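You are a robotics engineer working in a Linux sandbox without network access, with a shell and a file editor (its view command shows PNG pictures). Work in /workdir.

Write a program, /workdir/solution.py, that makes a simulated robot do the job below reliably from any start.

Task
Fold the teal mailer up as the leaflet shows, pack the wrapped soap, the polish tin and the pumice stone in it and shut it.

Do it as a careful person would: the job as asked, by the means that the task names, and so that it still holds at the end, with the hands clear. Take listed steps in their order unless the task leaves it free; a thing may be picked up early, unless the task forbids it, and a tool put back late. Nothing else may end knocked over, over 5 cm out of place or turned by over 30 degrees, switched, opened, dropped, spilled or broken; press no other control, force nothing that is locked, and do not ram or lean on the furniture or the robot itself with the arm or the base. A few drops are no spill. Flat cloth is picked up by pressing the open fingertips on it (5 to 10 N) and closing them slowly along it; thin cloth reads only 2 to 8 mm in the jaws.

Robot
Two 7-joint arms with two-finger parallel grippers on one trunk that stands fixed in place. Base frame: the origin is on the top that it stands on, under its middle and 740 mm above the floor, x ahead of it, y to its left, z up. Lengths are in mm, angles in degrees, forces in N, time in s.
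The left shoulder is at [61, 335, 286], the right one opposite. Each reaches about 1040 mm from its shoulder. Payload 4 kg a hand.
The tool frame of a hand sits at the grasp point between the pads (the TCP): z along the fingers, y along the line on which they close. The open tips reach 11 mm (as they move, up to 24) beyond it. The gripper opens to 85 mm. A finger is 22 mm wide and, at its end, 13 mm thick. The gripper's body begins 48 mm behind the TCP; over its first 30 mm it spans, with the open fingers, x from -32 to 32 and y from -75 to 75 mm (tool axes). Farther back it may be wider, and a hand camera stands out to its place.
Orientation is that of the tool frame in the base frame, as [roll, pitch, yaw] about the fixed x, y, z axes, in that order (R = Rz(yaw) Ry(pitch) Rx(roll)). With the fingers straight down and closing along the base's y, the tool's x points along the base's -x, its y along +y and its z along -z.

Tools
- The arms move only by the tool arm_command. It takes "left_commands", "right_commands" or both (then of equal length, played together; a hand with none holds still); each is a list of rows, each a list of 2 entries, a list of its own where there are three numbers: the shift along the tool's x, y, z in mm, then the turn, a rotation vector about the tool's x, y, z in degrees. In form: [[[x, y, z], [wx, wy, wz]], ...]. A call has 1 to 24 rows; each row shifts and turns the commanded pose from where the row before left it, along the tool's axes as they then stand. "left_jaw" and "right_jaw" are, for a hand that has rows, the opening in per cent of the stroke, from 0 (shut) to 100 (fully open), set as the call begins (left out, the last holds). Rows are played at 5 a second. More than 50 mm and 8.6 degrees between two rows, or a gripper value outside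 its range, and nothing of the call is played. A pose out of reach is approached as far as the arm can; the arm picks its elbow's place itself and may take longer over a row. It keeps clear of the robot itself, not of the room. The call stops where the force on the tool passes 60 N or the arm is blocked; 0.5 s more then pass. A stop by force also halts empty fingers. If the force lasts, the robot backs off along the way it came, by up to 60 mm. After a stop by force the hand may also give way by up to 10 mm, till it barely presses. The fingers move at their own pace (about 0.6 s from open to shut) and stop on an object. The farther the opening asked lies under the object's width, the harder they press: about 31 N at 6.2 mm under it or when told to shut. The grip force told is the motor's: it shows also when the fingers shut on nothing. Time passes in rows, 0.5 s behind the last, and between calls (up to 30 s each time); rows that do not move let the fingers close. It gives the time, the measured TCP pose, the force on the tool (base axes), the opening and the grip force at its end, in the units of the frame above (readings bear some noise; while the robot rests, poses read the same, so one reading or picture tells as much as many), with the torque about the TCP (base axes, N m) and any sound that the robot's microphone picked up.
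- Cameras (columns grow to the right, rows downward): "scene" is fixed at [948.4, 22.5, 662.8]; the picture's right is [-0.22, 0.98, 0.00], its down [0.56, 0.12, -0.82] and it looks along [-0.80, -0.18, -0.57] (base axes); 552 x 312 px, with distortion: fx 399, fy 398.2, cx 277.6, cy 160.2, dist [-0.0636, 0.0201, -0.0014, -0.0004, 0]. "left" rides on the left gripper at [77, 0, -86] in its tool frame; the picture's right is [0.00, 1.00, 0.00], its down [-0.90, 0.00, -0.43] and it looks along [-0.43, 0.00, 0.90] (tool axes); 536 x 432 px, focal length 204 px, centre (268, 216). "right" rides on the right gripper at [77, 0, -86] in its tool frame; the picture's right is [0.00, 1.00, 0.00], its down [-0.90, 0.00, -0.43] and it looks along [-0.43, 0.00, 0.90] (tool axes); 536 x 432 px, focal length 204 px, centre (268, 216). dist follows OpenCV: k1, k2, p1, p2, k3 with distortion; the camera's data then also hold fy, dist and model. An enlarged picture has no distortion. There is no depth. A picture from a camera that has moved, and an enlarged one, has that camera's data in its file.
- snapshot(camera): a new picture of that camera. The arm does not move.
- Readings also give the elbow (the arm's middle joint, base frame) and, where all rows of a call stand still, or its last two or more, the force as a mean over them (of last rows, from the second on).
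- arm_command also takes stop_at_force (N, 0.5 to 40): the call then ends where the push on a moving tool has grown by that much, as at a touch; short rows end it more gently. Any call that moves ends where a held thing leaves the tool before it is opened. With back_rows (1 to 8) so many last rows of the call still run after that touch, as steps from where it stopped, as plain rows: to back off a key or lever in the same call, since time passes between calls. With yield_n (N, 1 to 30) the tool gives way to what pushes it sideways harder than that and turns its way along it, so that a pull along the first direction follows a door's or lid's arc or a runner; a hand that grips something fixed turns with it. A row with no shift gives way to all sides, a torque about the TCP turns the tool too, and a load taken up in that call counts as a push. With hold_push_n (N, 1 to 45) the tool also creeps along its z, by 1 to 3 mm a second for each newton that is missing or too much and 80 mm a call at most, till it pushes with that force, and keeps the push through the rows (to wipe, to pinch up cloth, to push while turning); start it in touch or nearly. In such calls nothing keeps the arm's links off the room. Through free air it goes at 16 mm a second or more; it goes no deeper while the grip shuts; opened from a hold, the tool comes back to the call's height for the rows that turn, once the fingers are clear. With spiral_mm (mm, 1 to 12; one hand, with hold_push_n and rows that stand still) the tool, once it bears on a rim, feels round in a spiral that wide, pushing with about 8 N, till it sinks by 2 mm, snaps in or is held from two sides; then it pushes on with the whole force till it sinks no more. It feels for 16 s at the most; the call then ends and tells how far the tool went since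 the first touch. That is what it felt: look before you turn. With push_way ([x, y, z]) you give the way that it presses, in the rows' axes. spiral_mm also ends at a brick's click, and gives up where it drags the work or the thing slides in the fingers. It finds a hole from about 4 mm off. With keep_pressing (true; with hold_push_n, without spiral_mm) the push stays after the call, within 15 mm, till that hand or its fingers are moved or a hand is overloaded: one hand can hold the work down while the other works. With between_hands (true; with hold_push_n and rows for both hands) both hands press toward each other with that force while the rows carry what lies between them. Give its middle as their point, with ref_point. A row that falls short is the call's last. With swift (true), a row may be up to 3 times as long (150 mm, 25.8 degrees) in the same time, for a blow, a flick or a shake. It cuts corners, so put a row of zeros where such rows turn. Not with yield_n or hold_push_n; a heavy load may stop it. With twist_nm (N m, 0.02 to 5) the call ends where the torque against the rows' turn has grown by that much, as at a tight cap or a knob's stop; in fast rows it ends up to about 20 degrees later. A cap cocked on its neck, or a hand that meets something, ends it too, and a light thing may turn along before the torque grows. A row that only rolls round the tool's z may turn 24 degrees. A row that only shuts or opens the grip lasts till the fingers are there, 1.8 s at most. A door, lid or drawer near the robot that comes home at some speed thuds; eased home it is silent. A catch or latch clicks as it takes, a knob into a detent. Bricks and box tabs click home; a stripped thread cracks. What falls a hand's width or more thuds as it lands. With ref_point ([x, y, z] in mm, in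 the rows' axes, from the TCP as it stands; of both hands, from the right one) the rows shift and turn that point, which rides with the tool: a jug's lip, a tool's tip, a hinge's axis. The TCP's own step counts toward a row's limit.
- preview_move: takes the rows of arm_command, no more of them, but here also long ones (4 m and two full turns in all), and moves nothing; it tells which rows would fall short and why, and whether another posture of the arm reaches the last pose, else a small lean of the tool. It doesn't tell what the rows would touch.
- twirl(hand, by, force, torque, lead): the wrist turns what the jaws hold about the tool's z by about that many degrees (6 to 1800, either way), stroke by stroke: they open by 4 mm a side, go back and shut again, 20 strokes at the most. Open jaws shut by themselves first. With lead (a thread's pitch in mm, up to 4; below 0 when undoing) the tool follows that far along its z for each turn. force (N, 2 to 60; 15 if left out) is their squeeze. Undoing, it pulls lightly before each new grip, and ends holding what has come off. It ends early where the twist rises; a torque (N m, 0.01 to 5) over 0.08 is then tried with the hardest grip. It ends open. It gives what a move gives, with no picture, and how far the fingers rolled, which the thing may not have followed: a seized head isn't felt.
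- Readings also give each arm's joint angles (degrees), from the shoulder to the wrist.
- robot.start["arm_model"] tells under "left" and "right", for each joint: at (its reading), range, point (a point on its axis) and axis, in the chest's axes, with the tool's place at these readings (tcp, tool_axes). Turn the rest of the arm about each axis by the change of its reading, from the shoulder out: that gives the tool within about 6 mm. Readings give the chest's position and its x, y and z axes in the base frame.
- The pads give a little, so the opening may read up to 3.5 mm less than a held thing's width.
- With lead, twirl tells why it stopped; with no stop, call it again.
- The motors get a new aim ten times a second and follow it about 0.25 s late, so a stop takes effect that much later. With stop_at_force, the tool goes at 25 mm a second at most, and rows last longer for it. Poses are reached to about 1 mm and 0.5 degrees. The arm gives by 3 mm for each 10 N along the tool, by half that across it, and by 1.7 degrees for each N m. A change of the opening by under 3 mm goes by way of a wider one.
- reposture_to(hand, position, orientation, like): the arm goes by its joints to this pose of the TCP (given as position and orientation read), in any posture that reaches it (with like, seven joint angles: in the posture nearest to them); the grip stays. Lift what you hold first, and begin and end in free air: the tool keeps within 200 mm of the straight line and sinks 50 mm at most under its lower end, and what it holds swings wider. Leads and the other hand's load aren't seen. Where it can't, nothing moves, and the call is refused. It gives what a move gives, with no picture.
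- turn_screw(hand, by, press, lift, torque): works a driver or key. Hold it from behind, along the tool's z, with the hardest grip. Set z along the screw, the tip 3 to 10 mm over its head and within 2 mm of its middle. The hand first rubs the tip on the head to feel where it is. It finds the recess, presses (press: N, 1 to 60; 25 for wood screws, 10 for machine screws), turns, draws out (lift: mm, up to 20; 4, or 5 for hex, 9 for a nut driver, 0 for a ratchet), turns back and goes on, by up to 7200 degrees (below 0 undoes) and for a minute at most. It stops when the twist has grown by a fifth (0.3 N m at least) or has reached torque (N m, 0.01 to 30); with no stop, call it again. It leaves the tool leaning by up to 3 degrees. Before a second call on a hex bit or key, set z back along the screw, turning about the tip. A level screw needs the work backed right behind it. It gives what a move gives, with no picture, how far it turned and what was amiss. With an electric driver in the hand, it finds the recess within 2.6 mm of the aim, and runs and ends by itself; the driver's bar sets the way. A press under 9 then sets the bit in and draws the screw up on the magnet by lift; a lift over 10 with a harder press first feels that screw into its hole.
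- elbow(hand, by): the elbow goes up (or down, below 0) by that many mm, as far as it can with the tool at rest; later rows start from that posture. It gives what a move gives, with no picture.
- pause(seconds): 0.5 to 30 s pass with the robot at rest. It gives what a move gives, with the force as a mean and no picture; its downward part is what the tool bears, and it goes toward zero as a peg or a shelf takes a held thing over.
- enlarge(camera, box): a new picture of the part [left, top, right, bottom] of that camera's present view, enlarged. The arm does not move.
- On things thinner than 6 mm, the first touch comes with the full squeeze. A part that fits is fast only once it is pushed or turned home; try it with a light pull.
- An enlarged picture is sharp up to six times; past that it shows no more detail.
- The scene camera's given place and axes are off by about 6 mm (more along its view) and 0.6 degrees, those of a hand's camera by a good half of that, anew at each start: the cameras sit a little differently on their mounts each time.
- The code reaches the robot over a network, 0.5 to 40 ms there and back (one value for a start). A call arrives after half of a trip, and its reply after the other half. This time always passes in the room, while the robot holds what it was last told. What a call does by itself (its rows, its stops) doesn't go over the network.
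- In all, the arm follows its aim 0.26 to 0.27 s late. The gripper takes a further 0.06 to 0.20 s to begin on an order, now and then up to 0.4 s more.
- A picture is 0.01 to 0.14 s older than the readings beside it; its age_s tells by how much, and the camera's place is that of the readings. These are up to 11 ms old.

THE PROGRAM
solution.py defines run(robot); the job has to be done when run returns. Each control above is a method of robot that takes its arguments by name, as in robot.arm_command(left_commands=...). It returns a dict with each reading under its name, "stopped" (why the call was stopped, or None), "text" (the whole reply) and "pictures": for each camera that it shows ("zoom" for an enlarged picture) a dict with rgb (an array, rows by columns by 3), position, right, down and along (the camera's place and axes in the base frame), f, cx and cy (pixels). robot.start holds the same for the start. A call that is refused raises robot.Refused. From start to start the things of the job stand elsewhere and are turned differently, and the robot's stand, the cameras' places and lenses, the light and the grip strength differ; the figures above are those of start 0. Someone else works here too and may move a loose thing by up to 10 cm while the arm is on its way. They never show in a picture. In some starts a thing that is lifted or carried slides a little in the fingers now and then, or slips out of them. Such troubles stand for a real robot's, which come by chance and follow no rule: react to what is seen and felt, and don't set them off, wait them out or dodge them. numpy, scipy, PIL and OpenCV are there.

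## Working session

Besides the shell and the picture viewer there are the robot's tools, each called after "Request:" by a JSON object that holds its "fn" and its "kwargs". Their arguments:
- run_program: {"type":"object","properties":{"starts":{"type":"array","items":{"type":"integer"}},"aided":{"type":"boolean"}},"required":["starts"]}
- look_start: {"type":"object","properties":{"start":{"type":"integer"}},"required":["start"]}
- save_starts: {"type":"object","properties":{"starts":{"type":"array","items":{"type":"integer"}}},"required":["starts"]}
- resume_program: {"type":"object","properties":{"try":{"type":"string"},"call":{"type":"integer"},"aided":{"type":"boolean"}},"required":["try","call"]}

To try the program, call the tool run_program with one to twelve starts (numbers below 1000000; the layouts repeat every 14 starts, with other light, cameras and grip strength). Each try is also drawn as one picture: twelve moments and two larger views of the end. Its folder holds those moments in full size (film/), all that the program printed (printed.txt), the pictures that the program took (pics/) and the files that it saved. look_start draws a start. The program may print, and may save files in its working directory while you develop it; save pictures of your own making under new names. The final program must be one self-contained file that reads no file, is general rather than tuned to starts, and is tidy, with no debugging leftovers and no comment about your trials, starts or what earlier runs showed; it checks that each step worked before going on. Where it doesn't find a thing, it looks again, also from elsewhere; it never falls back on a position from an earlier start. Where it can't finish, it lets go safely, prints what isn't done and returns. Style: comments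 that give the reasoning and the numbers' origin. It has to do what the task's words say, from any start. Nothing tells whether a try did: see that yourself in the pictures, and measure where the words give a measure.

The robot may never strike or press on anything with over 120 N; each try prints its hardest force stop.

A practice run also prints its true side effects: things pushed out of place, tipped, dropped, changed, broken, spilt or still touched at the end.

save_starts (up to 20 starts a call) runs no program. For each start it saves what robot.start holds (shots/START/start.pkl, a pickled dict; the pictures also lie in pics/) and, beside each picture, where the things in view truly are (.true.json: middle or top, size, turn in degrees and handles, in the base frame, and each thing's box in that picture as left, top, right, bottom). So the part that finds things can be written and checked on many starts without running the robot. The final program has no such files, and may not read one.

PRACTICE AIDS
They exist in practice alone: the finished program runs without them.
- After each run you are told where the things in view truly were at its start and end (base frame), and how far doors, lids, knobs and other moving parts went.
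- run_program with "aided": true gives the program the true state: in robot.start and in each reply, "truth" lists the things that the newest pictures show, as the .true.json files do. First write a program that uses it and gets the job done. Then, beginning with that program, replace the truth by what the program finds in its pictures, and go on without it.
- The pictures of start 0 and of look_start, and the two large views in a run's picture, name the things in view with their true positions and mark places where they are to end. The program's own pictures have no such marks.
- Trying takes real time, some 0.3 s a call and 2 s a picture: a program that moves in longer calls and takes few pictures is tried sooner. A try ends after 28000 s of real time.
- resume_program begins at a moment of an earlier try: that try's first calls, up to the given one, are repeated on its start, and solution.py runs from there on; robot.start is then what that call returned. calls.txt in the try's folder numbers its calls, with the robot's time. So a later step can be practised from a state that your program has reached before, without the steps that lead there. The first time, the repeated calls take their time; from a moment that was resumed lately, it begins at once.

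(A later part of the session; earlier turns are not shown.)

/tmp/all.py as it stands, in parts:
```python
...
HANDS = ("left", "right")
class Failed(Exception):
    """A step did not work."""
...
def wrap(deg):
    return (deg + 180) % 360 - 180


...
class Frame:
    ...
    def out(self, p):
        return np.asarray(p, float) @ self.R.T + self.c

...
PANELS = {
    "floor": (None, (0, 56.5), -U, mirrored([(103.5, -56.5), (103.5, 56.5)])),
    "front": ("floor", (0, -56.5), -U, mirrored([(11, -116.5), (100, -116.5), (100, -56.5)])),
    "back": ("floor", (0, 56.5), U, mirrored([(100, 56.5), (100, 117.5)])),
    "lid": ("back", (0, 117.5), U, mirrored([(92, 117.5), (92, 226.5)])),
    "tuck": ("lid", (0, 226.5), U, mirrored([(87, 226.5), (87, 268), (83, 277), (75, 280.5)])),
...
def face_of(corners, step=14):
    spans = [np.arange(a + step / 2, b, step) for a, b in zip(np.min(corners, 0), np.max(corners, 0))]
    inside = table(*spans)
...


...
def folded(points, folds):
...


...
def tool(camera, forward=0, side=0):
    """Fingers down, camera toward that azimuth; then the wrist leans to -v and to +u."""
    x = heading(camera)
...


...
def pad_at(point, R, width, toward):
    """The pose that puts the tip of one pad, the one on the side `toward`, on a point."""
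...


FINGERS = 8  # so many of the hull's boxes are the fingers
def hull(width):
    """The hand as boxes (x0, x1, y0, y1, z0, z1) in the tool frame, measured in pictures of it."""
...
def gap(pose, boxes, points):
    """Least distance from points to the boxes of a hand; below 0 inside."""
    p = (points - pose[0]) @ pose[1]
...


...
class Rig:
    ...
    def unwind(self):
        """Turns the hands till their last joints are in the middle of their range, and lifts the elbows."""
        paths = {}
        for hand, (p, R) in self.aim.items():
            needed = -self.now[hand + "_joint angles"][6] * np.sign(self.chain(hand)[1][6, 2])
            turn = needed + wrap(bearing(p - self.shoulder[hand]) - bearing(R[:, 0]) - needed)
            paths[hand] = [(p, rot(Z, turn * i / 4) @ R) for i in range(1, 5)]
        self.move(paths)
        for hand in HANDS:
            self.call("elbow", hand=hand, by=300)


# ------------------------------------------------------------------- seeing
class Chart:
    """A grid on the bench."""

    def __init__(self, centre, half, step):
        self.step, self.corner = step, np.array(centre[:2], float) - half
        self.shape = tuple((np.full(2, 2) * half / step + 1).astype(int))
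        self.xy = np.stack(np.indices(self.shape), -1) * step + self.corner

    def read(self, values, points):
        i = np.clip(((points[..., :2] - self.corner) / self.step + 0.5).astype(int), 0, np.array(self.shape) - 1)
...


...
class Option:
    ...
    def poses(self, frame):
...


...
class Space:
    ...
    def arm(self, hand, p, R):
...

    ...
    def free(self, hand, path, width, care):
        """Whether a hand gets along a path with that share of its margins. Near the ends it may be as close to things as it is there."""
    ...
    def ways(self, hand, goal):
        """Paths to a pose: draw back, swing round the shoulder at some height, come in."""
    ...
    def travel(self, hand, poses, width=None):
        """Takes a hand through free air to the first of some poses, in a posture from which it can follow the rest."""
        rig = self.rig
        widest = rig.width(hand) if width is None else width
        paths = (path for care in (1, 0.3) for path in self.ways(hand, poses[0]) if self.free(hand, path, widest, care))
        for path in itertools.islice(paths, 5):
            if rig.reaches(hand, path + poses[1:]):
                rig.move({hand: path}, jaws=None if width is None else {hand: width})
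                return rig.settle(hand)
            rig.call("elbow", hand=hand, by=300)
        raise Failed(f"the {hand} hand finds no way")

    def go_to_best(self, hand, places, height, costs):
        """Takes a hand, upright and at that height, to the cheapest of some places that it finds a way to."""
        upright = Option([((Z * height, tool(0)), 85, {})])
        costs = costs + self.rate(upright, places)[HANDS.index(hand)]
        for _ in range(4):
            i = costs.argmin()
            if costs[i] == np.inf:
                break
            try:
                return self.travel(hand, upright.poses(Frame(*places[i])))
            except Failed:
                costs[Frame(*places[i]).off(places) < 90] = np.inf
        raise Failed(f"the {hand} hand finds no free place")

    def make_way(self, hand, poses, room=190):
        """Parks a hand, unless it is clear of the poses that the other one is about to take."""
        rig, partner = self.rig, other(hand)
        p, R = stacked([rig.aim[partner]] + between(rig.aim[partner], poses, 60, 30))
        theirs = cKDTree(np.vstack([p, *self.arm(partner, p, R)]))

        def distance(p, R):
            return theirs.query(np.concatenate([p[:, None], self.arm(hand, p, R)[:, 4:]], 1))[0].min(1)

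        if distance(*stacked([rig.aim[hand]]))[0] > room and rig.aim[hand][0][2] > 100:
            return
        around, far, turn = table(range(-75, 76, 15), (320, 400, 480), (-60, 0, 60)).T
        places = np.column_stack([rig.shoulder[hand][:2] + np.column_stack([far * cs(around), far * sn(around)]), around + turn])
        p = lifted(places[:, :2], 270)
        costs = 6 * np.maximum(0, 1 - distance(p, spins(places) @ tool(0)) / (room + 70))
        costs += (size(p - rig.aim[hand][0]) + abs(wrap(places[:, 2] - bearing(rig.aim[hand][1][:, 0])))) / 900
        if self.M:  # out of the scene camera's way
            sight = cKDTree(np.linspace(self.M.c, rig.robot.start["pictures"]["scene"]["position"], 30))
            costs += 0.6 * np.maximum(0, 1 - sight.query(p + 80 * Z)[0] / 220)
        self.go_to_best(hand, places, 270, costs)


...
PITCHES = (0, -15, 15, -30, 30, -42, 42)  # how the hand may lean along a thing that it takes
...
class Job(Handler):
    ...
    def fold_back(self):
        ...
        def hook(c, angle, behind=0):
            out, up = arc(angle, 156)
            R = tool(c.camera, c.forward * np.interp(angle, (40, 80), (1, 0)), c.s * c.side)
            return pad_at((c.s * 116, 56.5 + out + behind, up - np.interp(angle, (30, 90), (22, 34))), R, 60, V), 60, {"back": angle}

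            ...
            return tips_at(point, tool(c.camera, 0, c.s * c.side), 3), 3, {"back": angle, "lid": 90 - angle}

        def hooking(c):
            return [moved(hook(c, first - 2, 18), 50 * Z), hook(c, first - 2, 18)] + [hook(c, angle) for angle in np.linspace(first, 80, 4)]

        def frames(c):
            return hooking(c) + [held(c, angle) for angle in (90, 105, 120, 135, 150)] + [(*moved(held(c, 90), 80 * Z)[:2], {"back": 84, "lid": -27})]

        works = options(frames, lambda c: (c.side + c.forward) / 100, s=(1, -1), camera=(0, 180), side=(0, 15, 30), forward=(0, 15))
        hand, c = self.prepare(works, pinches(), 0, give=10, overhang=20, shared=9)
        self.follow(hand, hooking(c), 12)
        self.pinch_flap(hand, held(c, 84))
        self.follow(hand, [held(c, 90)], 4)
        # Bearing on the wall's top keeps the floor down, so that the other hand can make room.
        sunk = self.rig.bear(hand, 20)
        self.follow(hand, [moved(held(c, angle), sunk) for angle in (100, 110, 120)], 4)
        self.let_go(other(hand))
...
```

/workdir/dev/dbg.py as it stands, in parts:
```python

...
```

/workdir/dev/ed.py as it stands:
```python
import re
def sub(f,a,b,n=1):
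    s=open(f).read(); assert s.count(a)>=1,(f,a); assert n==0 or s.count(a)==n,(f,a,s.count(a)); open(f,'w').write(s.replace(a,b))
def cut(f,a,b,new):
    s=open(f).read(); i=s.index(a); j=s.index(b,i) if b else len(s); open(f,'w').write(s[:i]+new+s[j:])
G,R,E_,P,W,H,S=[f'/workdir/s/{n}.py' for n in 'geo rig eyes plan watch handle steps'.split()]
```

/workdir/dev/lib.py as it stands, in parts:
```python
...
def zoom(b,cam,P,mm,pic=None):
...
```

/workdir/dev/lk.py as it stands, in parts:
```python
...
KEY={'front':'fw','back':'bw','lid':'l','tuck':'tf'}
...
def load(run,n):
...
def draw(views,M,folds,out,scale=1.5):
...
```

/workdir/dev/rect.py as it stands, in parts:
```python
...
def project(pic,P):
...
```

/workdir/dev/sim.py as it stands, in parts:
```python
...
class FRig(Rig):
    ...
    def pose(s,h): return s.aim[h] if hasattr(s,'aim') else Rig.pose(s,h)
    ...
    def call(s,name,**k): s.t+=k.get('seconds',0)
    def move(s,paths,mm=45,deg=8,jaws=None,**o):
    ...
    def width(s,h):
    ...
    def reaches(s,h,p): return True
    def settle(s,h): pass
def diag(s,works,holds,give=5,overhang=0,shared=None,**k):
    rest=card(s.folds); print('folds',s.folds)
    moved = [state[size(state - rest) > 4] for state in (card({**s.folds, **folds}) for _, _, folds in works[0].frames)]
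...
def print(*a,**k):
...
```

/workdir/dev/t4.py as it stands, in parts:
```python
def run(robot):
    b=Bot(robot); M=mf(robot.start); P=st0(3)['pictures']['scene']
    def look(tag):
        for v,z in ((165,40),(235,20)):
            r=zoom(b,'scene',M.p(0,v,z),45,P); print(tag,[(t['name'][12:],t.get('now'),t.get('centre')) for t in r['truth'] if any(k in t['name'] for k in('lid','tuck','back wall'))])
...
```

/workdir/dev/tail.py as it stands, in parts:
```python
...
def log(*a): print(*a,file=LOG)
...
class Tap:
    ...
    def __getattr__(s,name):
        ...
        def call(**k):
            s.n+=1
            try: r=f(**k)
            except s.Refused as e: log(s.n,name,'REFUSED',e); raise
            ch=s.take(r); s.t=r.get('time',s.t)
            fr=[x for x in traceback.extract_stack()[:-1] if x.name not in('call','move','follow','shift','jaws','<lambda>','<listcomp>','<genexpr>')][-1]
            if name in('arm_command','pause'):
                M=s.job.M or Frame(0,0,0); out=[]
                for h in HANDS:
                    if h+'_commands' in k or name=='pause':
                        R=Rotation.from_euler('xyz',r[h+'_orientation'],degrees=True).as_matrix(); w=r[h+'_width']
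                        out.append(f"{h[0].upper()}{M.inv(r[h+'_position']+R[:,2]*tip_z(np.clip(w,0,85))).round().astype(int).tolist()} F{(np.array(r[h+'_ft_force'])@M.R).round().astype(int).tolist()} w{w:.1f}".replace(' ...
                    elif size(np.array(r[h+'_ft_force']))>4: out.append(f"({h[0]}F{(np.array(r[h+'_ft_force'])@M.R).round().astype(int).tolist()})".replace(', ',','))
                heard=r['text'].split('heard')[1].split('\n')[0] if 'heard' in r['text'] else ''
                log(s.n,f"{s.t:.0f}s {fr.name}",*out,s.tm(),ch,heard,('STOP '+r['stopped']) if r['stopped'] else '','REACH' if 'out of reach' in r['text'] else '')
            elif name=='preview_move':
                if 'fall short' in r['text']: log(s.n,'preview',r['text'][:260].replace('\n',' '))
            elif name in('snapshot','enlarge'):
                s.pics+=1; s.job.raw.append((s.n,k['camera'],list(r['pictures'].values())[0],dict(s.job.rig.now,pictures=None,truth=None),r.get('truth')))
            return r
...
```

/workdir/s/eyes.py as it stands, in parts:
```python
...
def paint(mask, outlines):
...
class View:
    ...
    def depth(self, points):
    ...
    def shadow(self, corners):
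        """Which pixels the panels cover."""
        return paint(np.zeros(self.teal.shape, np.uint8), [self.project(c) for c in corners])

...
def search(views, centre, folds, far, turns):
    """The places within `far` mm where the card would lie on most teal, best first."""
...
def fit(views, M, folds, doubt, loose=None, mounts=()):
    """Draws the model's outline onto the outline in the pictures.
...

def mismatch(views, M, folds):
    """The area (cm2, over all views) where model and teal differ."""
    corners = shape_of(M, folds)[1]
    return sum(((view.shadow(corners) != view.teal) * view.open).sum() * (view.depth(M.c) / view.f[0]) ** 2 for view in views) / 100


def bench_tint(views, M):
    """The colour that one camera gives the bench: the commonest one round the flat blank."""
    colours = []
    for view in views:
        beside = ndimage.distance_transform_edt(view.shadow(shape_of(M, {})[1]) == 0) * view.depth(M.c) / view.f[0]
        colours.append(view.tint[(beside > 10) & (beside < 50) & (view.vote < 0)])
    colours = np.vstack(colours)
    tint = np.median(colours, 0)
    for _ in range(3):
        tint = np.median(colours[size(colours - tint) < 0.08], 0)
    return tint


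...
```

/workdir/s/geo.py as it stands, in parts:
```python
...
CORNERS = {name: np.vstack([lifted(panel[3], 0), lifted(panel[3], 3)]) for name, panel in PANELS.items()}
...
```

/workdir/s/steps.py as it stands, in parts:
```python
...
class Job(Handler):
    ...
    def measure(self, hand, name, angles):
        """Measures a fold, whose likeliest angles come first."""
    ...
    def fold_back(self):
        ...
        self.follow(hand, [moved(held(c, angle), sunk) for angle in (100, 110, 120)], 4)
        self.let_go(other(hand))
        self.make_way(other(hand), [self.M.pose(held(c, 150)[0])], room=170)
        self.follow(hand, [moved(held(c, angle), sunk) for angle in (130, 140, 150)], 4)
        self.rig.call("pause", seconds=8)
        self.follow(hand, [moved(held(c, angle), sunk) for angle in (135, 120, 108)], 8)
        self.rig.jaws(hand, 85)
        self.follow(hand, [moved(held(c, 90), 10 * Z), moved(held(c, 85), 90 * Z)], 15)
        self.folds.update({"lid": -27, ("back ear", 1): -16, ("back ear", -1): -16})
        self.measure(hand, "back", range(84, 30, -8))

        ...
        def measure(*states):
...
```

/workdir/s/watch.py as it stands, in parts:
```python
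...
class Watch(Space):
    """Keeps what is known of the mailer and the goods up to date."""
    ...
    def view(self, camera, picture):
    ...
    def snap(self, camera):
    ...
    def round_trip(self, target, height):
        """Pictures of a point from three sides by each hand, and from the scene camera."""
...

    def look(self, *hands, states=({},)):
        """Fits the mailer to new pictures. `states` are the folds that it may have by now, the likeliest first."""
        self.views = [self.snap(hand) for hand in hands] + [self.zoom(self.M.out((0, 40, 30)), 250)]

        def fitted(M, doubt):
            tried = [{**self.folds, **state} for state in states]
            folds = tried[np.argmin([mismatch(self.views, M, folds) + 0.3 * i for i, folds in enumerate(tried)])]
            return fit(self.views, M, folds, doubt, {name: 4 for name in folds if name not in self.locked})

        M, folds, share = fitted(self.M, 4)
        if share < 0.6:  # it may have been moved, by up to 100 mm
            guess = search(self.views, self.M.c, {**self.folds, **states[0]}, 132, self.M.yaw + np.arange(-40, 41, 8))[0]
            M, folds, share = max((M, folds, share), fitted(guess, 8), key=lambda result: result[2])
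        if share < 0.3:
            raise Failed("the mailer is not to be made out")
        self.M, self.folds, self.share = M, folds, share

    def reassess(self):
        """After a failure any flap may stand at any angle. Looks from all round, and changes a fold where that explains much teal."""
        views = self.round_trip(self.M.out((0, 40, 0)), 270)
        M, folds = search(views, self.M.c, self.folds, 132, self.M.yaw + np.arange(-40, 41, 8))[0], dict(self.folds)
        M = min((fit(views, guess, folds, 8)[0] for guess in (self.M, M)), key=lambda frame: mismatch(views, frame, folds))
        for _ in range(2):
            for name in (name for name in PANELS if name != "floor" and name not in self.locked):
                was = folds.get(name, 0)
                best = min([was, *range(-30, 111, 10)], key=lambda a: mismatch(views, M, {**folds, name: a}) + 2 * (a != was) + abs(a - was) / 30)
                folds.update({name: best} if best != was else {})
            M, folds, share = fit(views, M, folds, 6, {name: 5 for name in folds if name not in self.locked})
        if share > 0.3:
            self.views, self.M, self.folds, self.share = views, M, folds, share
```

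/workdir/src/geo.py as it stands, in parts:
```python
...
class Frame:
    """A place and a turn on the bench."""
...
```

```bash
cd /workdir; python3 - <<'E'
exec(open('dev/ed.py').read())
sub(R,'''        self.move(paths)
        for hand in HANDS:
            self.call("elbow", hand=hand, by=300)
''','''        self.move(paths)
        for hand in HANDS:
            self.straighten(hand)

    def straighten(self, hand):
        """Long moves twist the upper arm and let the elbow sink. Lifts it; in the open, also undoes a half turn of the upper arm."""
        if abs(self.now[hand + "_joint angles"][2]) > 12:
            self.call("elbow", hand=hand, by=300)
        turn, bend, twist, elbow, _, *wrist = self.now[hand + "_joint angles"]
        if abs(twist) > 50 and self.aim[hand][0][2] > 200:
            with contextlib.suppress(Failed):
                self.call("reposture_to", hand=hand, position=self.now[hand + "_position"], orientation=self.now[hand + "_orientation"],
                          like=[wrap(turn - twist), abs(bend), 0, elbow, 0, *wrist])
            self.aim[hand] = self.pose(hand)
''')
sub(R,'are in the middle of their range, and lifts the elbows.','are in the middle of their range.')
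cut(P,'        rig = self.rig\n        widest','    def go_to_best','''        rig, jaws = self.rig, None if width is None else {hand: width}
        paths = (path for care in (1, 0.3) for path in self.ways(hand, poses[0]) if self.free(hand, path, width or rig.width(hand), care))
        path = next((path for path in itertools.islice(paths, 4) if rig.reaches(hand, path[:-1] or path)), [])
        if path[:-1]:
            rig.move({hand: path[:-1]}, jaws=jaws)
            rig.straighten(hand)
        if not (path and rig.reaches(hand, poses)):
            raise Failed(f"the {hand} hand finds no way")
        rig.move({hand: poses[:1]}, jaws=jaws)
        rig.settle(hand)
        rig.straighten(hand)

''')
sub(P,'width or rig.width(hand), care','rig.width(hand) if width is None else width, care')
sub(P,'(320, 400, 480)','(370, 440, 510)')
sub(S,'R = tool(c.camera, c.forward * np.interp(angle, (40, 80), (1, 0)), c.s * c.side)\n            return pad_at((c.s * 116','R = tool(c.camera, 0, c.s * c.side)\n            return pad_at((c.s * 116')
sub(S,'lambda c: (c.side + c.forward) / 100, s=(1, -1), camera=(0, 180), side=(0, 15, 30), forward=(0, 15))','lambda c: c.side / 100, s=(1, -1), camera=(0, 180), side=(0, 15, 30))')
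sub('dev/sim.py','    def settle(s,h): pass\n','    def settle(s,h): pass\n    def straighten(s,h): pass\n')
sub('dev/tail.py',"            elif name=='preview_move':","            elif name=='reposture_to' or name=='elbow' and abs(r[k['hand']+'_joint angles'][2])>12: log(s.n,name,k['hand'],np.round(r[k['hand']+'_joint angles']).astype(int).tolist(),r['stopped'] or '')\n            elif name=='preview_move':")
E
cat > dev/fing.py <<'E'
import sys
src=''.join(open(f'/workdir/s/{f}.py').read() for f in ('geo','rig','eyes','plan','watch','handle','steps'))
exec(compile(src,'/tmp/all.py','exec'))
class Stop(Exception): pass
class J(Job):
    def __init__(s): s.locked=set(); s.rig=None
    def best_picks(s,n): return {p:(np.zeros(2),0) for p in PITCHES}
    def prepare(s,works,*a,**k):
        seen=set()
        for o in works:
            key=' '.join(f'{k[:3]}={v:g}' for k,v in vars(o.choice).items() if k not in('camera','u','s','turn'))
            if key in seen: continue
            seen.add(key); out=[]
            for f in (0,1):
                out.append(''.join('%3d'%min(9,gap(p,hull(w)[f:FINGERS:2],dense({**s.folds,**fo}))) for p,w,fo in o.frames))
            print(f'{key:22}',out[0],' |',out[1])
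        raise Stop
FACES_={n:face_of(p[3],5) for n,p in PANELS.items()}
def dense(f): return np.vstack(folded(FACES_,f))
j=J(); fe,be='front ear','back ear'
F1={'front':90,'back':84,'lid':-27,(fe,1):90,(be,1):90,(fe,-1):-15,(be,-1):-15}
F2={**F1,**{(n,s):a for s in(1,-1) for n,a in((fe,90),(be,90),('outer',90),('top',81),('inner',99))}}
F3={**F2,('wing',1):96,('wing',-1):96,'lid':-20}
for name,a,f in (('fold_front',(160,),{'front':30}),('fold_back',(),{'front':90,'back':33}),('roll',(1,),F1),('pack',('wrapped soap',1),F2),('fold_wing',(1,),F2),('fold_tuck',(),F3),('shut',(),{**F3,'tuck':53})):
    j.folds=f; print(name)
    try: getattr(j,name)(*a)
    except Stop: pass
E
python3 dev/fing.py; ./lg 062_start11 7 | grep -v " bear " | head -12
```

```text
fold_front
sid=0 for=5              9  6 -2 -1 -2 -4  0  1  2  2  2  2  |   9  9  9  9  9  9  9  9  9  9  9  9
sid=0 for=25             9  6 -2 -1 -3 -2  1  2  2  2  1  1  |   9  9  9  9  9  9  9  9  9  9  9  9
sid=-15 for=5            9  5 -1 -1 -2 -4 -1  1  2  2  2  2  |   9  9  9  9  9  9  9  9  9  9  9  9
sid=-15 for=25           9  5 -1 -1 -3 -2  0  1  1  1  2  1  |   9  9  9  9  9  9  9  9  9  9  9  9
sid=15 for=5             9  5 -1 -1 -2 -4 -1  1  2  2  2  2  |   9  9  9  9  9  9  9  9  9  9  9  9
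sid=15 for=25            9  5 -1 -1 -2 -2  0  1  1  1  2  1  |   9  9  9  9  9  9  9  9  9  9  9  9
fold_back
sid=0                    9  2  9  9  9  9  1  1  1  1  1  9  |   9  9  0  0  0  1  1  1  1  1  1  9
sid=15                   9  0  9  9  9  9  1  1  1  1  1  9  |   9  9  1  1  1  1  1  1  1  1  1  9
sid=30                   9 -1  7  9  9  9  1  1  1  1  1  9  |   9  9  2  2  2  2  1  1  1  1  1  9
roll
for=0 sid=0              9  2  9  9  9  9  9  9  9  9  3  2  0  2  1  2  1  3  2  3  |   9  9  1 -5 -5 -4 -2 -2 -1  9  9  9  9  9  9  9  9  3  3  2
for=0 sid=15             9  2  9  9  9  9  9  9  9  9  1  0  0  2  1  2  1  3  2  3  |   9  9  1 -5 -5 -4 -2 -2 -1  9  9  9  9  9  9  9  9  3  3  2
for=15 sid=0             9  2  9  9  9  9  9  9  9  9  4  1  1  2  1  1  1  2  1  2  |   9  9  1 -5 -5 -4 -3 -2 -1  9  9  9  9  9  9  9  9  3  3  3
for=15 sid=15            9  2  9  9  9  9  9  9  9  9  0  0  0  2  1  1  1  2  1  2  |   9  9  1 -5 -5 -4 -3 -2 -1  9  9  9  9  9  9  9  9  3  3  3
for=30 sid=0             9  1  9  9  9  9  9  9  9  9  6  0  0  2  2  1  1  0  1  2  |   9  9  1 -5 -5 -4 -2 -2 -2  9  9  9  9  9  9  9  9  3  3  3
for=30 sid=15            9  1  9  9  9  9  9  9  9  9  0  0  0  2  2  1  1  0  1  2  |   9  9  1 -5 -5 -4 -2 -2 -2  9  9  9  9  9  9  9  9  3  3  3
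pack
pit=0                    9  6  9  5  |   9  9  5  5
pit=-15                  9  6  9  4  |   9  9  5  5
pit=15                   9  6  9  4  |   9  9  5  5
fold_wing
lea=8                    9  9  2  2  1  1  1  9  9  9  7  |   9  9  0  0  1  1  1  0  0  1  0
lea=15                   9  9  2  2  1  1  1  9  9  9  7  |   9  9  0  0  1  1  1  0  0  1  0
lea=22                   9  9  2  2  1  1  1  9  9  9  7  |   9  9  0  0  1  1  1  0  0  1  0
fold_tuck
sid=0                    9  9  0  1  1  1  |   9  9  2  1  1  1
sid=-15                  9  9  0  1  1  1  |   9  9  2  1  1  1
sid=15                   9  9  0  1  1  1  |   9  9  2  1  1  1
shut
sid=0                    9  9 -3 -2  0  0  1  1  1  |   9  9  9  9  6  6  2  0 -2
sid=-15                  9  9 -3 -1  0  0  1  1  0  |   9  9  9  9  6  6  3  0 -1
sid=15                   9  9 -3 -1  0  0  1  1  0  |   9  9  9  9  6  6  3  0 -1
=== 7 fold the first back ear call 151 t 260 cpu 49
 plan 1.02 at [323.5 -72.9 90. ] stay left [las=15 tur=90 sid=30 ahe=40 for=10] hold [u=-70 v=-56.5 cam=180 for=0 sid=0] 9.1s
 look#156 [324.7 -73.4 89.9] [0,1],0.1 share 0.67 fw=94/90 rfe=93/91 lfe=-13/-13 bw=81/34 l=-28/40 rbe=-15/1 lbe=-17/0 0.4s
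157 281s fold_ear L[130,26,21] F[0,0,0] w0.0 (rF[1,-2,9]) [-1,0],0.1 rbe=24 bw=36 
158 284s fold_ear L[66,38,18] F[-1,0,0] w0.0 (rF[-2,-2,14]) [-1,0],0.1 l=40 
159 286s fold_ear L[66,37,18] F[0,-1,-1] w0.0 R[-69,-56,25] F[-2,-1,11] w2.9 [-1,0],0.1 
160 289s fold_ear L[132,27,81] F[0,0,0] w0.0 (rF[0,-1,12]) [-1,0],0.1 
 look#162 [323.9 -73.1 90.5] [-1,-1],-0.5 share 0.72 fw=94/90 rfe=93/91 lfe=-13/-13 bw=82/36 l=-27/40 rbe=30/24 lbe=-17/0 0.5s
FAILED it did not hold
163 291s recover L[134,7,154] F[0,0,0] w0.0 (rF[-1,0,12]) [0,-1],-0.5 
164 293s recover R[-70,-56,28] F[0,0,-1] w44.0 [0,0],-0.5 fw=77 
165 295s recover R[-69,-54,98] F[0,0,0] w44.0 [0,0],-0.5 
```

```bash
cd /workdir; python3 - <<'E'
exec(open('dev/ed.py').read())
cut(E_,'def mismatch(','def bench_tint','''def mismatch(views, M, folds):
    """The area (cm2, the mean of the views) where model and teal differ."""
    corners = [M.out(corners) for corners in folded(CORNERS, folds)]
    return np.mean([view.open[view.shadow(corners) != view.teal].sum() * (view.depth(M.c) / view.f[0]) ** 2 for view in views]) / 100


''')
sub(E_,'''        return paint(np.zeros(self.teal.shape, np.uint8), [self.project(c) for c in corners])''','''        return paint(np.zeros(self.teal.shape, np.uint8), np.split(self.project(np.vstack(corners)), np.cumsum([len(c) for c in corners])))''')
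sub(W,'+ 0.3 * i for','+ 0.15 * i for')
E
cat > /tmp/t1.py <<'E'
exec(open('/workdir/dev/lk.py').read().split("if __name__")[0])
for run,n in (('062_start11',194),('062_start11',245),('062_start3',165),('062_start8',289),('062_start8',212)):
    L=load(run,n); t=time.time(); M=L.TM; f=dict(L.true)
    print(run,n,len(L.views),'at truth',round(mismatch(L.views,M,f),1),[round(mismatch([v],M,f)) for v in L.views],{KEY[k]:round(a) for k,a in f.items() if abs(a)>3})
    res=sorted((mismatch(L.views,M,{**f,'back':a,'lid':b}),a,b) for a in range(0,100,14) for b in range(-42,100,14))
    print('  ',[(round(m,1),a,b) for m,a,b in res[:5]],time.time()-t)
    for name in ('front',('front ear',1),('back ear',1),('wing',1),'tuck',('outer',1),('inner',1)):
        an=np.arange(-30,111,20); print('  ',KEY[name],round(f[name]),(np.array([mismatch(L.views,M,{**f,name:a}) for a in an])-mismatch(L.views,M,f)).round(1))
    if n==194: draw(L.views[:4],M,f,'/tmp/l.png',.8)
E
python3 /tmp/t1.py
```

```text
062_start11 194 7 at truth 129.3 [54, 137, 225, 52, 112, 198, 128] {'fw': 77, 'bw': 35, 'l': 40, 'rfe': 91, 'rbe': 24, 'rlw': -7, 'lfe': -13}
   [(np.float64(142.1), 56, 14), (np.float64(149.4), 42, 28), (np.float64(150.9), 14, 70), (np.float64(153.9), 28, 56), (np.float64(163.2), 0, 84)] 0.4011521339416504
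   fw 77 [ 91.5 104.2 108.5  96.   63.3  17.5  -0.9  11.7]
   rfe 91 [ 8.4  7.7  5.5  3.   1.5  0.5  0.  -0.1]
   rbe 24 [ 6.3  3.4  1.5 -0.2  3.   7.5 12.4 14.8]
   rlw -7 [ 9.4  0.4  4.5  8.9 11.8 14.  17.7 19.5]
   tf 1 [42.6 16.6 -2.8  4.4 11.  12.9 12.3 12. ]
   row 0 [ 42.4  10.2  12.5  29.1  43.3  63.8  89.1 101.7]
   riw 0 [16.5  2.1  4.2  8.4 12.1 21.  33.6 45.8]
062_start11 245 7 at truth 132.3 [69, 145, 225, 49, 112, 196, 130] {'fw': 77, 'bw': 35, 'l': 39, 'rfe': 91, 'rbe': 36, 'rlw': -7, 'lfe': -13}
   [(np.float64(146.3), 56, 14), (np.float64(152.6), 42, 28), (np.float64(154.9), 14, 70), (np.float64(156.3), 28, 56), (np.float64(167.8), 0, 84)] 0.420316219329834
   fw 77 [ 92.3 104.8 109.1  96.1  63.9  17.5  -1.9  10.3]
   rfe 91 [ 8.6  7.9  5.4  2.9  1.5  0.6  0.  -0.1]
   rbe 36 [ 6.1  4.4  3.1  0.9  1.7  6.2 11.1 13.8]
   rlw -7 [10.7  1.   4.5  9.8 12.7 15.2 19.1 21. ]
   tf 1 [43.  16.9 -2.3  5.2 10.9 13.3 12.6 12.1]
   row 0 [ 44.1  12.1  12.4  29.8  45.2  66.1  90.4 103.2]
   riw 0 [18.3  3.8  4.1  8.8 13.8 22.5 35.7 47.8]
062_start3 165 7 at truth 119.2 [40, 122, 214, 56, 81, 259, 63] {'fw': 77, 'bw': 34, 'l': 37, 'rfe': -36, 'lfe': -36}
   [(np.float64(121.7), 42, 28), (np.float64(135.1), 28, 42), (np.float64(150.1), 56, 14), (np.float64(150.9), 14, 56), (np.float64(156.3), 84, -28)] 0.41536808013916016
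   fw 77 [ 81.4 101.2 108.6  99.7  68.5  18.6  -4.2  13.7]
   rfe -36 [-0.1  2.2  1.3  0.2 -0.2 -0.2 -0.1 -0.2]
   rbe 1 [ 5.   0.9  0.5  2.4  6.1 11.1 16.1 18.1]
   rlw 1 [ 8.3  2.1  1.7  6.6 10.3 12.4 15.8 16.6]
   tf 1 [38.9 17.1  3.7 19.6 28.8 30.6 29.9 29.4]
   row 1 [ 37.    9.4   8.8  24.2  39.2  63.4  94.7 106.8]
   riw 0 [14.1  1.6  3.   6.5 11.1 22.4 37.2 47.3]
062_start8 289 7 at truth 155.0 [49, 189, 307, 41, 59, 324, 116] {'fw': 74, 'bw': 36, 'l': 38, 'rfe': -15, 'lfe': -15}
   [(np.float64(171.1), 42, 28), (np.float64(171.4), 56, 14), (np.float64(179.6), 14, 70), (np.float64(182.9), 28, 56), (np.float64(187.3), 28, 42)] 0.24869298934936523
   fw 74 [ 90.3 102.6 108.2  97.1  62.4  12.7   0.9  17.6]
   rfe -15 [2.8 0.2 1.  1.  1.4 2.  2.6 2.5]
   rbe 0 [ 5.1  0.8  0.4  2.5  5.1  9.3 14.3 16.4]
   rlw 1 [ 7.3  2.3  0.7  4.7  8.5 11.6 14.7 15.5]
   tf 0 [40.9 16.   0.8  9.2 16.7 18.  16.9 15.7]
   row 0 [ 45.7  11.6  12.   29.4  47.1  65.9  93.6 110. ]
   riw 0 [17.6  1.9  3.9  8.  12.4 21.5 35.8 48.2]
062_start8 212 7 at truth 146.7 [57, 250, 243, 50, 111, 191, 125] {'fw': 88, 'rfe': -15, 'lfe': -15}
   [(np.float64(146.7), 0, 0), (np.float64(161.7), 14, -14), (np.float64(173.3), 0, 14), (np.float64(174.5), 14, -28), (np.float64(177.3), 28, -28)] 0.23404860496520996
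   fw 88 [ 90.6 115.4 127.6 120.3  91.2  41.8  -3.5   3.6]
   rfe -15 [ 3.2 -0.5 -0.4 -0.5 -0.3  0.   0.4  0.5]
   rbe 0 [ 4.   0.2  1.   2.4  4.4  7.4 10.7 13.2]
   rlw 0 [ 0.   0.  -0.  -0.1 -0.1 -0.1 -0.1 -0. ]
   tf 0 [21.3  4.3  3.8  9.8 15.7 23.5 42.8 57.2]
   row 0 [ 43.9  10.5  12.8  32.4  44.5  51.   75.7 103.1]
   riw 0 [16.8  2.2  4.6 10.  11.9 13.9 25.8 41.4]
```

```bash
cd /workdir; python3 - <<'E'
exec(open('dev/ed.py').read())
cut(W,'    def look(',None,'''    def look(self, *hands, states=({},)):
        """Fits the mailer to new pictures. `states` are the folds that it may have by now, the expected ones first."""
        self.views = [self.snap(hand) for hand in hands] + [self.zoom(self.M.out((0, 40, 30)), 250)]
        expected = {**self.folds, **states[0]}

        def fitted(M, doubt):
            folds = likeliest(self.views, M, expected, states)
            return fit(self.views, M, folds, doubt, {name: 4 for name in folds if name not in self.locked})

        M, folds, share = fitted(self.M, 4)
        if share < 0.65:  # it may have been moved, by up to 100 mm
            guess = search(self.views, self.M.c, expected, 132, self.M.yaw + np.arange(-40, 41, 8))[0]
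            M, folds, share = max((M, folds, share), fitted(guess, 8), key=lambda result: result[2])
        self.share = share
        if share < 0.5:
            raise Failed("the mailer is not to be made out")
        self.M, self.folds = M, folds

    def reassess(self):
        """After a failure the mailer may lie elsewhere, and any flap may stand at any angle. Looks from all round."""
        views, folds, angles = self.round_trip(self.M.out((0, 40, 0)), 260), self.folds, range(-35, 106, 7)
        changes = [[{"back": a, "lid": b} for a in angles[5:] for b in angles], [{"front": a} for a in angles[5:]], [{"tuck": a} for a in angles]]
        for s in (1, -1):
            changes.append([{("outer", s): a, ("top", s): b, ("inner", s): b} for a in angles[5:-2] for b in angles[5:-2:2]])
            changes += [[{(flap, s): a} for a in angles] for flap in ("wing", "back ear", "front ear")]
        guess = search(views, self.M.c, folds, 132, self.M.yaw + np.arange(-40, 41, 8))[0]
        M = min((fit(views, frame, folds, 8)[0] for frame in (self.M, guess)), key=lambda frame: mismatch(views, frame, folds))
        for count in (2, len(changes)):  # the large panels first
            for states in changes[:count]:
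                if not self.locked & set(states[0]):
                    folds = likeliest(views, M, folds, [{}, *states], 1)
            M, folds, share = fit(views, M, folds, 6, {name: 5 for name in folds if name not in self.locked})
        self.share = share
        if share > 0.4:
            self.views, self.M, self.folds = views, M, folds
''')
sub(E_,'def bench_tint','''def likeliest(views, M, folds, states, reluctance=0):
    """The folds with that one of some changes which explains the teal best; a large change has to explain more."""
    def cost(state):
        change = sum(abs(angle - folds.get(name, 0)) for name, angle in state.items())
        return mismatch(views, M, {**folds, **state}) + change / 100 + reluctance * bool(state)
    return {**folds, **min(states, key=cost)}


def bench_tint''')
sub(S,'''        self.folds.update({"lid": -27, ("back ear", 1): -16, ("back ear", -1): -16})
        self.measure(hand, "back", range(84, 30, -8))''','''        self.folds.update({("back ear", s): -16 for s in (1, -1)})
        self.look(hand, states=[{"back": back, "lid": lid} for back in range(84, 0, -8) for lid in range(-28, 60, 11)])''')
E
cat > /tmp/t1.py <<'E'
exec(open('/workdir/dev/lk.py').read().split("if __name__")[0])
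def show(w,L,t): print('   ',(w.M.row-L.TM.row)[0].round(1),round(w.share,2),*[f"{KEY[n]}={a:.0f}/{L.true[n]:.0f}" for n,a in w.folds.items()],round(time.time()-t,1))
def mk(L):
    w=Watch.__new__(Watch); b=L.d['before']; w.M,w.folds,w.locked=Frame(*b[0]),dict(b[1]),b[2]; return w
for run,n in (('062_start11',194),('062_start11',245),('062_start3',165),('062_start8',289),('062_start8',212),('062_start8',101)):
    L=load(run,n); t=time.time(); w=mk(L); w.round_trip=lambda *a:L.views; w.reassess(); print(run,n); show(w,L,t)
for run,n in (('062_start11',131),('058_start8',142)):
    L=load(run,n); t=time.time(); w=mk(L); w.snap=lambda h:L.views[0]; w.zoom=lambda *a:L.views[1]
    try: w.look('x',states=[{"back": back, "lid": lid} for back in range(84, 0, -8) for lid in range(-28, 60, 11)])
    except Failed as e: print(e)
    show(w,L,t)
E
python3 /tmp/t1.py
```

```text
062_start11 194
    [ 0.2  0.1 -0. ] 0.88 fw=81/77 rfe=94/91 lfe=-14/-13 bw=35/35 l=41/40 rbe=26/24 lbe=0/0 rlw=-7/-7 3.4
062_start11 245
    [-0.2  1.  -0.3] 0.86 fw=81/77 rfe=94/91 lfe=-14/-13 bw=36/35 l=40/39 rbe=37/36 lbe=-8/0 tf=1/1 rlw=-8/-7 llw=-0/0 3.5
062_start3 165
    [-1.  -0.2  0. ] 0.9 fw=81/77 rfe=-37/-36 lfe=-36/-36 bw=35/34 l=38/37 3.3
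062_start8 289
    [-0.6 -0.5 -0.4] 0.91 fw=79/74 rfe=-16/-15 lfe=-16/-15 bw=36/36 l=39/38 3.2
062_start8 212
    [-1.2 -0.8  0. ] 0.92 fw=91/88 rfe=-15/-15 lfe=-16/-15 3.4
062_start8 101
    [-1.2 -0.5  0.1] 0.96 fw=34/32 3.5
    [1.1 0.3 0.2] 0.84 fw=81/77 rfe=-14/-13 lfe=-13/-13 bw=34/36 l=46/41 rbe=-15/1 lbe=-16/0 0.4
    [-0.4 -0.4  0.2] 0.87 fw=80/76 bw=83/84 l=-27/-30 rfe=-17/-20 lfe=-18/-20 rbe=-16/-19 lbe=-15/0 0.2
```

```bash
cd /workdir; ./b
```

```text
built
```

Request:
{"fn": "run_program", "kwargs": {"starts": [8,11], "aided": true}}

```text
start 8: the program ran to its end; ended at 782 s after 672 calls; force stops 0; side effects: none; picture: runs/063_start8/film.png
truly, at the start (base frame, mm): teal mailer middle [213.0, -69.0, 2.0], turned 106.0 degrees; wrapped soap middle [300.0, 222.0, 9.0], turned -36.0 degrees; teal mailer inside top [209.0, -70.0, 3.0], turned 106.0 degrees; polish tin middle [181.0, 285.0, 9.0], turned 132.0 degrees; pumice stone middle [47.0, 163.0, 9.0], turned -20.0 degrees; brass thumb nut middle [295.0, 515.0, 18.0], turned 90.0 degrees; terminal cap middle [295.0, 450.0, 13.0], turned 90.0 degrees; terminal cap middle [295.0, 395.0, 13.0], turned 90.0 degrees; teal mailer front wall middle [296.0, -44.0, 2.0], turned to 0.0 degrees (shut 90.0, open 0.0); teal mailer left front ear middle [330.0, -164.0, 2.0], turned to -0.0 degrees (shut 90.0, open 0.0); clamp bar middle [232.0, 423.0, 14.0], turned 90.0 degrees; anode seal middle [230.0, 515.0, 16.0], turned 90.0 degrees; teal mailer right front ear middle [260.0, 75.0, 2.0], turned to -0.0 degrees (shut 90.0, open 0.0); heating element middle [155.0, 460.0, 68.0], turned 90.0 degrees; heater flange middle [235.0, 645.0, 94.0], turned 90.0 degrees; teal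 mailer left outer wall middle [251.0, -197.0, 2.0], turned to -0.0 degrees (shut 90.0, open 0.0)
truly, at the end (base frame, mm): teal mailer middle [243.0, -77.0, 2.0], turned 75.0 degrees; wrapped soap middle [300.0, 222.0, 9.0], turned -36.0 degrees; teal mailer inside top [239.0, -76.0, 3.0], turned 75.0 degrees; polish tin middle [181.0, 285.0, 9.0], turned 132.0 degrees; pumice stone middle [47.0, 163.0, 9.0], turned -20.0 degrees; tall peg middle [225.0, -495.0, 59.0], turned 90.0 degrees; ball finial middle [298.0, -498.0, 17.0], turned 90.0 degrees; tall peg middle [225.0, -438.0, 59.0], turned 90.0 degrees; tall peg middle [160.0, -495.0, 59.0], turned 90.0 degrees; drainer frame middle [225.0, -700.0, 20.0], turned 90.0 degrees; ball finial middle [298.0, -438.0, 17.0], turned 90.0 degrees; terminal cap middle [295.0, 395.0, 13.0], turned 90.0 degrees; tall peg middle [160.0, -438.0, 59.0], turned 90.0 degrees; terminal cap middle [295.0, 450.0, 13.0], turned 90.0 degrees; clamp bar middle [232.0, 423.0, 14.0], turned 90.0 degrees; brass thumb nut middle [295.0, 515.0, 18.0], turned 90.0 degrees
truly, parts that move: teal mailer front wall turns from 90 (shut) to 0 (open) degrees: 0 at the start, 0 to 152.3 on the way, 78.1 at the end; teal mailer left front ear turns from 90 (shut) to 0 (open) degrees: -0 at the start, -49.2 to -0 on the way, -23.5 at the end; teal mailer right front ear turns from 90 (shut) to 0 (open) degrees: -0 at the start, -49.2 to 162.8 on the way, 89.5 at the end; teal mailer left outer wall turns from 90 (shut) to 0 (open) degrees: -0 at the start, -0 to 0.3 on the way, 0.1 at the end; teal mailer left wall top turns from 90 (shut) to 0 (open) degrees: 0 at the start, 0 to 0.3 on the way, 0.2 at the end; teal mailer back wall turns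 from 90 (shut) to 0 (open) degrees: -0 at the start, -0.2 to 142.9 on the way, 81.9 at the end; teal mailer left back ear turns from 90 (shut) to 0 (open) degrees: 0 at the start, -15.6 to 0.2 on the way, -15.2 at the end; teal mailer left inner wall turns from 90 (shut) to 0 (open) degrees: 0 at the start, 0 to 0.1 on the way, 0.1 at the end
Could not roll the first side wall: the side wall's tabs did not catch
Could not roll the first side wall: the side wall's tabs did not catch
Could not roll the first side wall: the side wall's tabs did not catch
Could not roll the first side wall: the side wall's tabs did not catch
Not done: roll the first side wall, fold the second front ear, fold the second back ear, roll the second side wall, pack the wrapped soap, pack the polish tin, pack the pumice stone, fold the first wing, fold the second wing, fold the tuck flap, shut the lid
calls 672 pics 116 t 782 cpu 56

start 11: the program ran to its end; ended at 1138 s after 974 calls; force stops 0; side effects: none; picture: runs/063_start11/film.png
truly, at the start (base frame, mm): teal mailer middle [258.0, -1.0, 2.0], turned 102.0 degrees; wrapped soap middle [321.0, 319.0, 9.0], turned -66.0 degrees; teal mailer inside top [254.0, -2.0, 3.0], turned 102.0 degrees; polish tin middle [186.0, 361.0, 9.0], turned -163.0 degrees; pumice stone middle [4.0, 225.0, 9.0], turned -121.0 degrees; heater flange middle [285.0, 695.0, 94.0], turned 90.0 degrees; brass thumb nut middle [345.0, 565.0, 18.0], turned 90.0 degrees; teal mailer front wall middle [343.0, 16.0, 2.0], turned to 0.0 degrees (shut 90.0, open 0.0); teal mailer right front ear middle [316.0, 139.0, 2.0], turned to -0.0 degrees (shut 90.0, open 0.0); terminal cap middle [345.0, 500.0, 13.0], turned 90.0 degrees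; anode seal middle [280.0, 565.0, 16.0], turned 90.0 degrees; teal mailer left front ear middle [367.0, -106.0, 2.0], turned to -0.0 degrees (shut 90.0, open 0.0); terminal cap middle [345.0, 445.0, 13.0], turned 90.0 degrees; clamp bar middle [282.0, 473.0, 14.0], turned 90.0 degrees; teal mailer right outer wall middle [231.0, 130.0, 2.0], turned to -0.0 degrees (shut 90.0, open 0.0); teal mailer right wall top middle [224.0, 163.0, 2.0], turned to 0.0 degrees (shut 90.0, open 0.0)
truly, at the end (base frame, mm): teal mailer middle [326.0, 3.0, 2.0], turned 90.0 degrees; wrapped soap middle [324.0, 54.0, 12.0], turned 2.0 degrees; teal mailer inside top [322.0, 3.0, 3.0], turned 90.0 degrees; polish tin middle [318.0, -37.0, 12.0], turned -106.0 degrees; pumice stone middle [315.0, 7.0, 20.0], turned -2.0 degrees; heater flange middle [285.0, 695.0, 94.0], turned 90.0 degrees; brass thumb nut middle [345.0, 565.0, 18.0], turned 90.0 degrees; tall peg middle [275.0, -388.0, 59.0], turned 90.0 degrees; ball finial middle [348.0, -388.0, 17.0], turned 90.0 degrees; anode seal middle [280.0, 565.0, 16.0], turned 90.0 degrees; tall peg middle [275.0, -445.0, 59.0], turned 90.0 degrees; ball finial middle [348.0, -448.0, 17.0], turned 90.0 degrees; heating element middle [205.0, 510.0, 68.0], turned 90.0 degrees; terminal cap middle [345.0, 500.0, 13.0], turned 90.0 degrees; tall peg middle [210.0, -388.0, 59.0], turned 90.0 degrees; clamp bar middle [282.0, 473.0, 14.0], turned 90.0 degrees
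truly, parts that move: teal mailer front wall turns from 90 (shut) to 0 (open) degrees: 0 at the start, 0 to 146.9 on the way, 90.8 at the end; teal mailer right front ear turns from 90 (shut) to 0 (open) degrees: -0 at the start, -27.9 to 164 on the way, 89.5 at the end; teal mailer left front ear turns from 90 (shut) to 0 (open) degrees: -0 at the start, -27.9 to 167.1 on the way, 89.5 at the end; teal mailer right outer wall turns from 90 (shut) to 0 (open) degrees: -0 at the start, -16.3 to 90.8 on the way, 89.7 at the end; teal mailer right wall top turns from 90 (shut) to 0 (open) degrees: 0 at the start, -0.9 to 79.8 on the way, 77.8 at the end; teal mailer left inner wall turns from 90 (shut) to 0 (open) degrees: 0 at the start, 0 to 119.2 on the way, 100.9 at the end; teal mailer left wall top turns from 90 (shut) to 0 (open) degrees: 0 at the start, 0 to 88.9 on the way, 78.2 at the end; teal mailer left outer wall turns from 90 (shut) to 0 (open) degrees: -0 at the start, -0 to 90.5 on the way, 89.7 at the end
Could not fold the first back ear: it did not hold
Could not roll the first side wall: the side wall's tabs did not catch
Could not roll the first side wall: the side wall's tabs did not catch
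Could not fold the first wing: there is no room for it
Could not fold the second wing: there is no room for it
Could not fold the second wing: there is no room for it
Could not fold the second wing: there is no room for it
Could not fold the second wing: there is no room for it
Not done: fold the second wing, fold the tuck flap, shut the lid
calls 974 pics 182 t 1138 cpu 104
```

```bash
cd /workdir; grep "===" runs/063_start8/log.txt | cut -c1-50 | tr '\n' ';'; echo; ./lg 063_start8 8 | grep -v "preview\|elbow" | cut -c1-150 | head -52
```

```text
=== 1 find the mailer and the goods call 0 t 0 cpu;=== 2 lift the front wall call 43 t 35 cpu 4;=== 3 fold the front wall call 72 t 78 cpu 7;=== 4 raise the back wall call 105 t 134 cpu 10;=== 5 fold the back wall call 142 t 185 cpu 16;=== 6 fold the first front ear call 175 t 236 cpu ;=== 7 fold the first back ear call 222 t 295 cpu 2;=== 8 roll the first side wall call 237 t 318 cpu ;=== 9 roll the first side wall call 359 t 453 cpu ;=== 10 roll the first side wall call 460 t 552 cpu;=== 11 roll the first side wall call 565 t 670 cpu;
=== 8 roll the first side wall call 237 t 318 cpu 27
 plan 0.23 at [ 257.7 -144.3 89.6] stay left [tur=0 sid=0 for=10] hold [u=-70 v=-56.5 cam=180 for=0 sid=0] 0.1s
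238 319s bear R[-70,-57,24] F[3,1,18] w2.9 [-1,-1],-0.6 
 look#244 [ 258.7 -143.9 89.4] [-1,-1],-0.4 share 0.87 fw=94/90 rfe=93/91 lfe=-24/-24 bw=73/73 rbe=93/93 lbe=-16/-16 l=-30/-30 0.2s
245 327s right_back_wall L[99,8,48] F[0,0,5] w0.1 (rF[-1,-1,13]) [-1,0],0.6 bw=92 
246 328s right_back_wall L[100,9,77] F[0,0,0] w0.1 (rF[-1,-1,10]) [-1,0],-0.4 bw=84 
 look#248 [ 258.7 -143.6 89.5] [-1,0],-0.5 share 0.87 fw=94/90 rfe=93/91 lfe=-23/-24 bw=84/84 rbe=93/92 lbe=-15/-16 l=-31/-30 0.2s
 plan 1.01 at [ 270.1 -120. 90. ] left [for=15 sid=15] hold [u=-70 v=-56.5 cam=180 for=0 sid=-15] 1.4s
249 331s bear R[-70,-57,22] F[1,-1,5] w2.9 [-1,0],-0.5 
250 332s bear R[-71,-55,23] F[0,0,0] w2.9 [-2,1],-0.5 
255 336s bring R[-47,-66,22] F[1,0,1] w2.9 [22,-9],0.5 bw=81 
 look#257 [ 268.5 -122.9 89.9] [1,0],0.1 share 0.94 fw=93/90 rfe=93/91 lfe=-25/-24 bw=82/81 rbe=93/92 lbe=-16/-16 l=-31/-30 0.2s
 plan 0.68 at [ 268.5 -122.9 89.9] stay left [for=15 sid=15] hold [u=-70 v=-56.5 cam=180 for=0 sid=-15] 0.3s
258 338s let_go R[-68,-57,24] F[0,1,1] w44.1 [1,0],0.1 fw=78 
259 340s let_go R[-68,-56,84] F[0,0,0] w44.1 [1,0],0.1 
 look#265 [ 268.3 -122.9 89.8] [1,0],0.2 share 0.92 fw=81/78 rfe=93/91 lfe=-25/-24 bw=82/81 rbe=94/92 lbe=-16/-16 l=-31/-30 0.2s
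266 343s take R[-72,-57,33] F[0,0,0] w60.2 [1,0],0.2 
267 345s take R[-70,-57,28] F[1,0,-1] w3.0 [0,-1],0.2 fw=90 bw=79 
268 346s bear R[-69,-57,28] F[3,1,12] w3.0 [1,-1],0.2 
 look#273 [ 268.5 -122.8 89.9] [1,-1],0.1 share 0.89 fw=90/90 rfe=93/91 lfe=-25/-24 bw=79/78 rbe=94/92 lbe=-16/-16 l=-31/-30 0.1s
274 350s roll L[214,-29,6] F[0,0,4] w53.7 (rF[3,0,12]) [1,-1],0.1 
275 351s bite L[214,-29,6] F[0,0,4] w53.7 (rF[0,1,12]) [1,-1],0.1 
276 353s bite L[205,-29,5] F[7,0,4] w54.8 (rF[-1,-1,13]) [-1,-1],0.1 
277 354s bite L[203,-29,5] F[10,-1,6] w55.2 (rF[-5,-1,6]) [-1,-1],0.1 
278 356s bite L[202,-29,5] F[11,-1,3] w56.0 (rF[-6,-1,8]) [-2,-1],0.1 
279 359s roll L[178,-29,55] F[6,1,5] w54.5 (rF[-9,-1,12]) [-3,-1],0.1 riw=40 rwt=12 
280 361s roll L[211,-28,13] F[1,-1,0] w53.7 (rF[3,-1,11]) [0,-1],0.1 riw=15 rwt=-0 
281 363s roll L[190,-28,33] F[10,1,6] w55.7 (rF[-6,-1,11]) [-3,-1],0.1 riw=32 rwt=4 
282 369s roll L[77,-22,104] F[1,-1,2] w54.0 (rF[2,0,15]) [-1,0],0.1 riw=45 rwt=12 row=67 
283 370s roll L[60,-21,103] F[1,0,2] w54.0 (rF[1,0,10]) [0,-1],0.1 riw=39 rwt=9 row=82 
284 372s roll L[157,-28,68] F[0,0,0] w53.3 (rF[0,-1,10]) [0,-1],0.1 riw=23 rwt=1 row=38 
285 374s roll L[241,1,98] F[-1,0,0] w53.3 (rF[2,0,9]) [0,-1],0.1 
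 look#287 [ 267.1 -123.4 89.8] [0,-2],0.2 share 0.95 fw=90/90 rfe=93/91 lfe=-26/-24 bw=78/77 rbe=95/92 lbe=-17/-16 l=-30/-30 row=35/37 rwt=12/1 riw=12
288 376s roll L[243,2,37] F[0,1,0] w53.3 (rF[2,-2,9]) [0,-2],0.2 
289 381s roll L[126,2,76] F[1,0,0] w53.3 (rF[0,0,9]) [0,-2],0.2 rwt=6 riw=30 row=90 
290 385s roll L[79,-1,39] F[1,0,4] w56.9 (rF[-1,-1,11]) [-1,-1],0.2 riw=56 rwt=63 rfe=94 rbe=96 
291 386s roll L[86,-1,36] F[2,-1,5] w43.1 (rF[-1,0,10]) [-1,-1],0.2 rwt=57 riw=86 rfe=91 rbe=92 
292 387s roll L[91,-1,36] F[0,0,12] w33.6 (rF[-1,-1,10]) [-1,-1],0.2 rwt=54 riw=104 rbe=90 
293 388s roll L[95,-1,37] F[-1,3,13] w28.4 (rF[0,-1,10]) [-1,-1],0.2 riw=112 
294 390s roll L[98,-1,37] F[3,2,15] w17.5 (rF[0,0,8]) [-1,-1],0.2 rwt=51 riw=116 
295 392s roll L[99,-1,34] F[2,-1,9] w9.5 (rF[0,-1,11]) [-1,-1],0.2 rwt=55 riw=123 
296 393s bear L[99,-1,34] F[3,1,18] w9.5 (rF[-1,0,10]) [-1,-1],0.2 bw=80 
297 394s bear L[99,-1,34] F[4,0,22] w9.3 [-1,-1],0.2 
298 394s bear L[99,-1,34] F[4,1,22] w9.3 [-1,-1],0.2 rwt=58 riw=122 
299 395s bear L[99,-1,34] F[3,1,25] w9.3 [-1,-1],0.2 
300 396s bear L[99,-1,33] F[3,2,29] w9.3 (rF[0,-1,4]) [-1,-1],0.2 rwt=59 
301 397s bear L[99,-1,33] F[6,4,35] w9.3 [-1,-1],0.2 riw=120 
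302 398s bear L[99,-1,33] F[6,4,37] w9.7 (rF[-1,-1,8]) [-1,-1],0.2 
303 398s bear L[99,-1,33] F[1,1,20] w9.7 [-1,-1],0.2 
304 399s bear L[100,-1,33] F[-1,-1,7] w9.0 (rF[-1,0,9]) [-1,-1],0.2 
305 400s bear L[100,-1,33] F[-1,0,1] w9.0 (rF[-2,1,8]) [-1,-1],0.2 
306 401s roll L[100,-1,36] F[0,-1,0] w44.7 (rF[2,-1,6]) [0,-1],0.2 rwt=45 riw=100 row=88 
```

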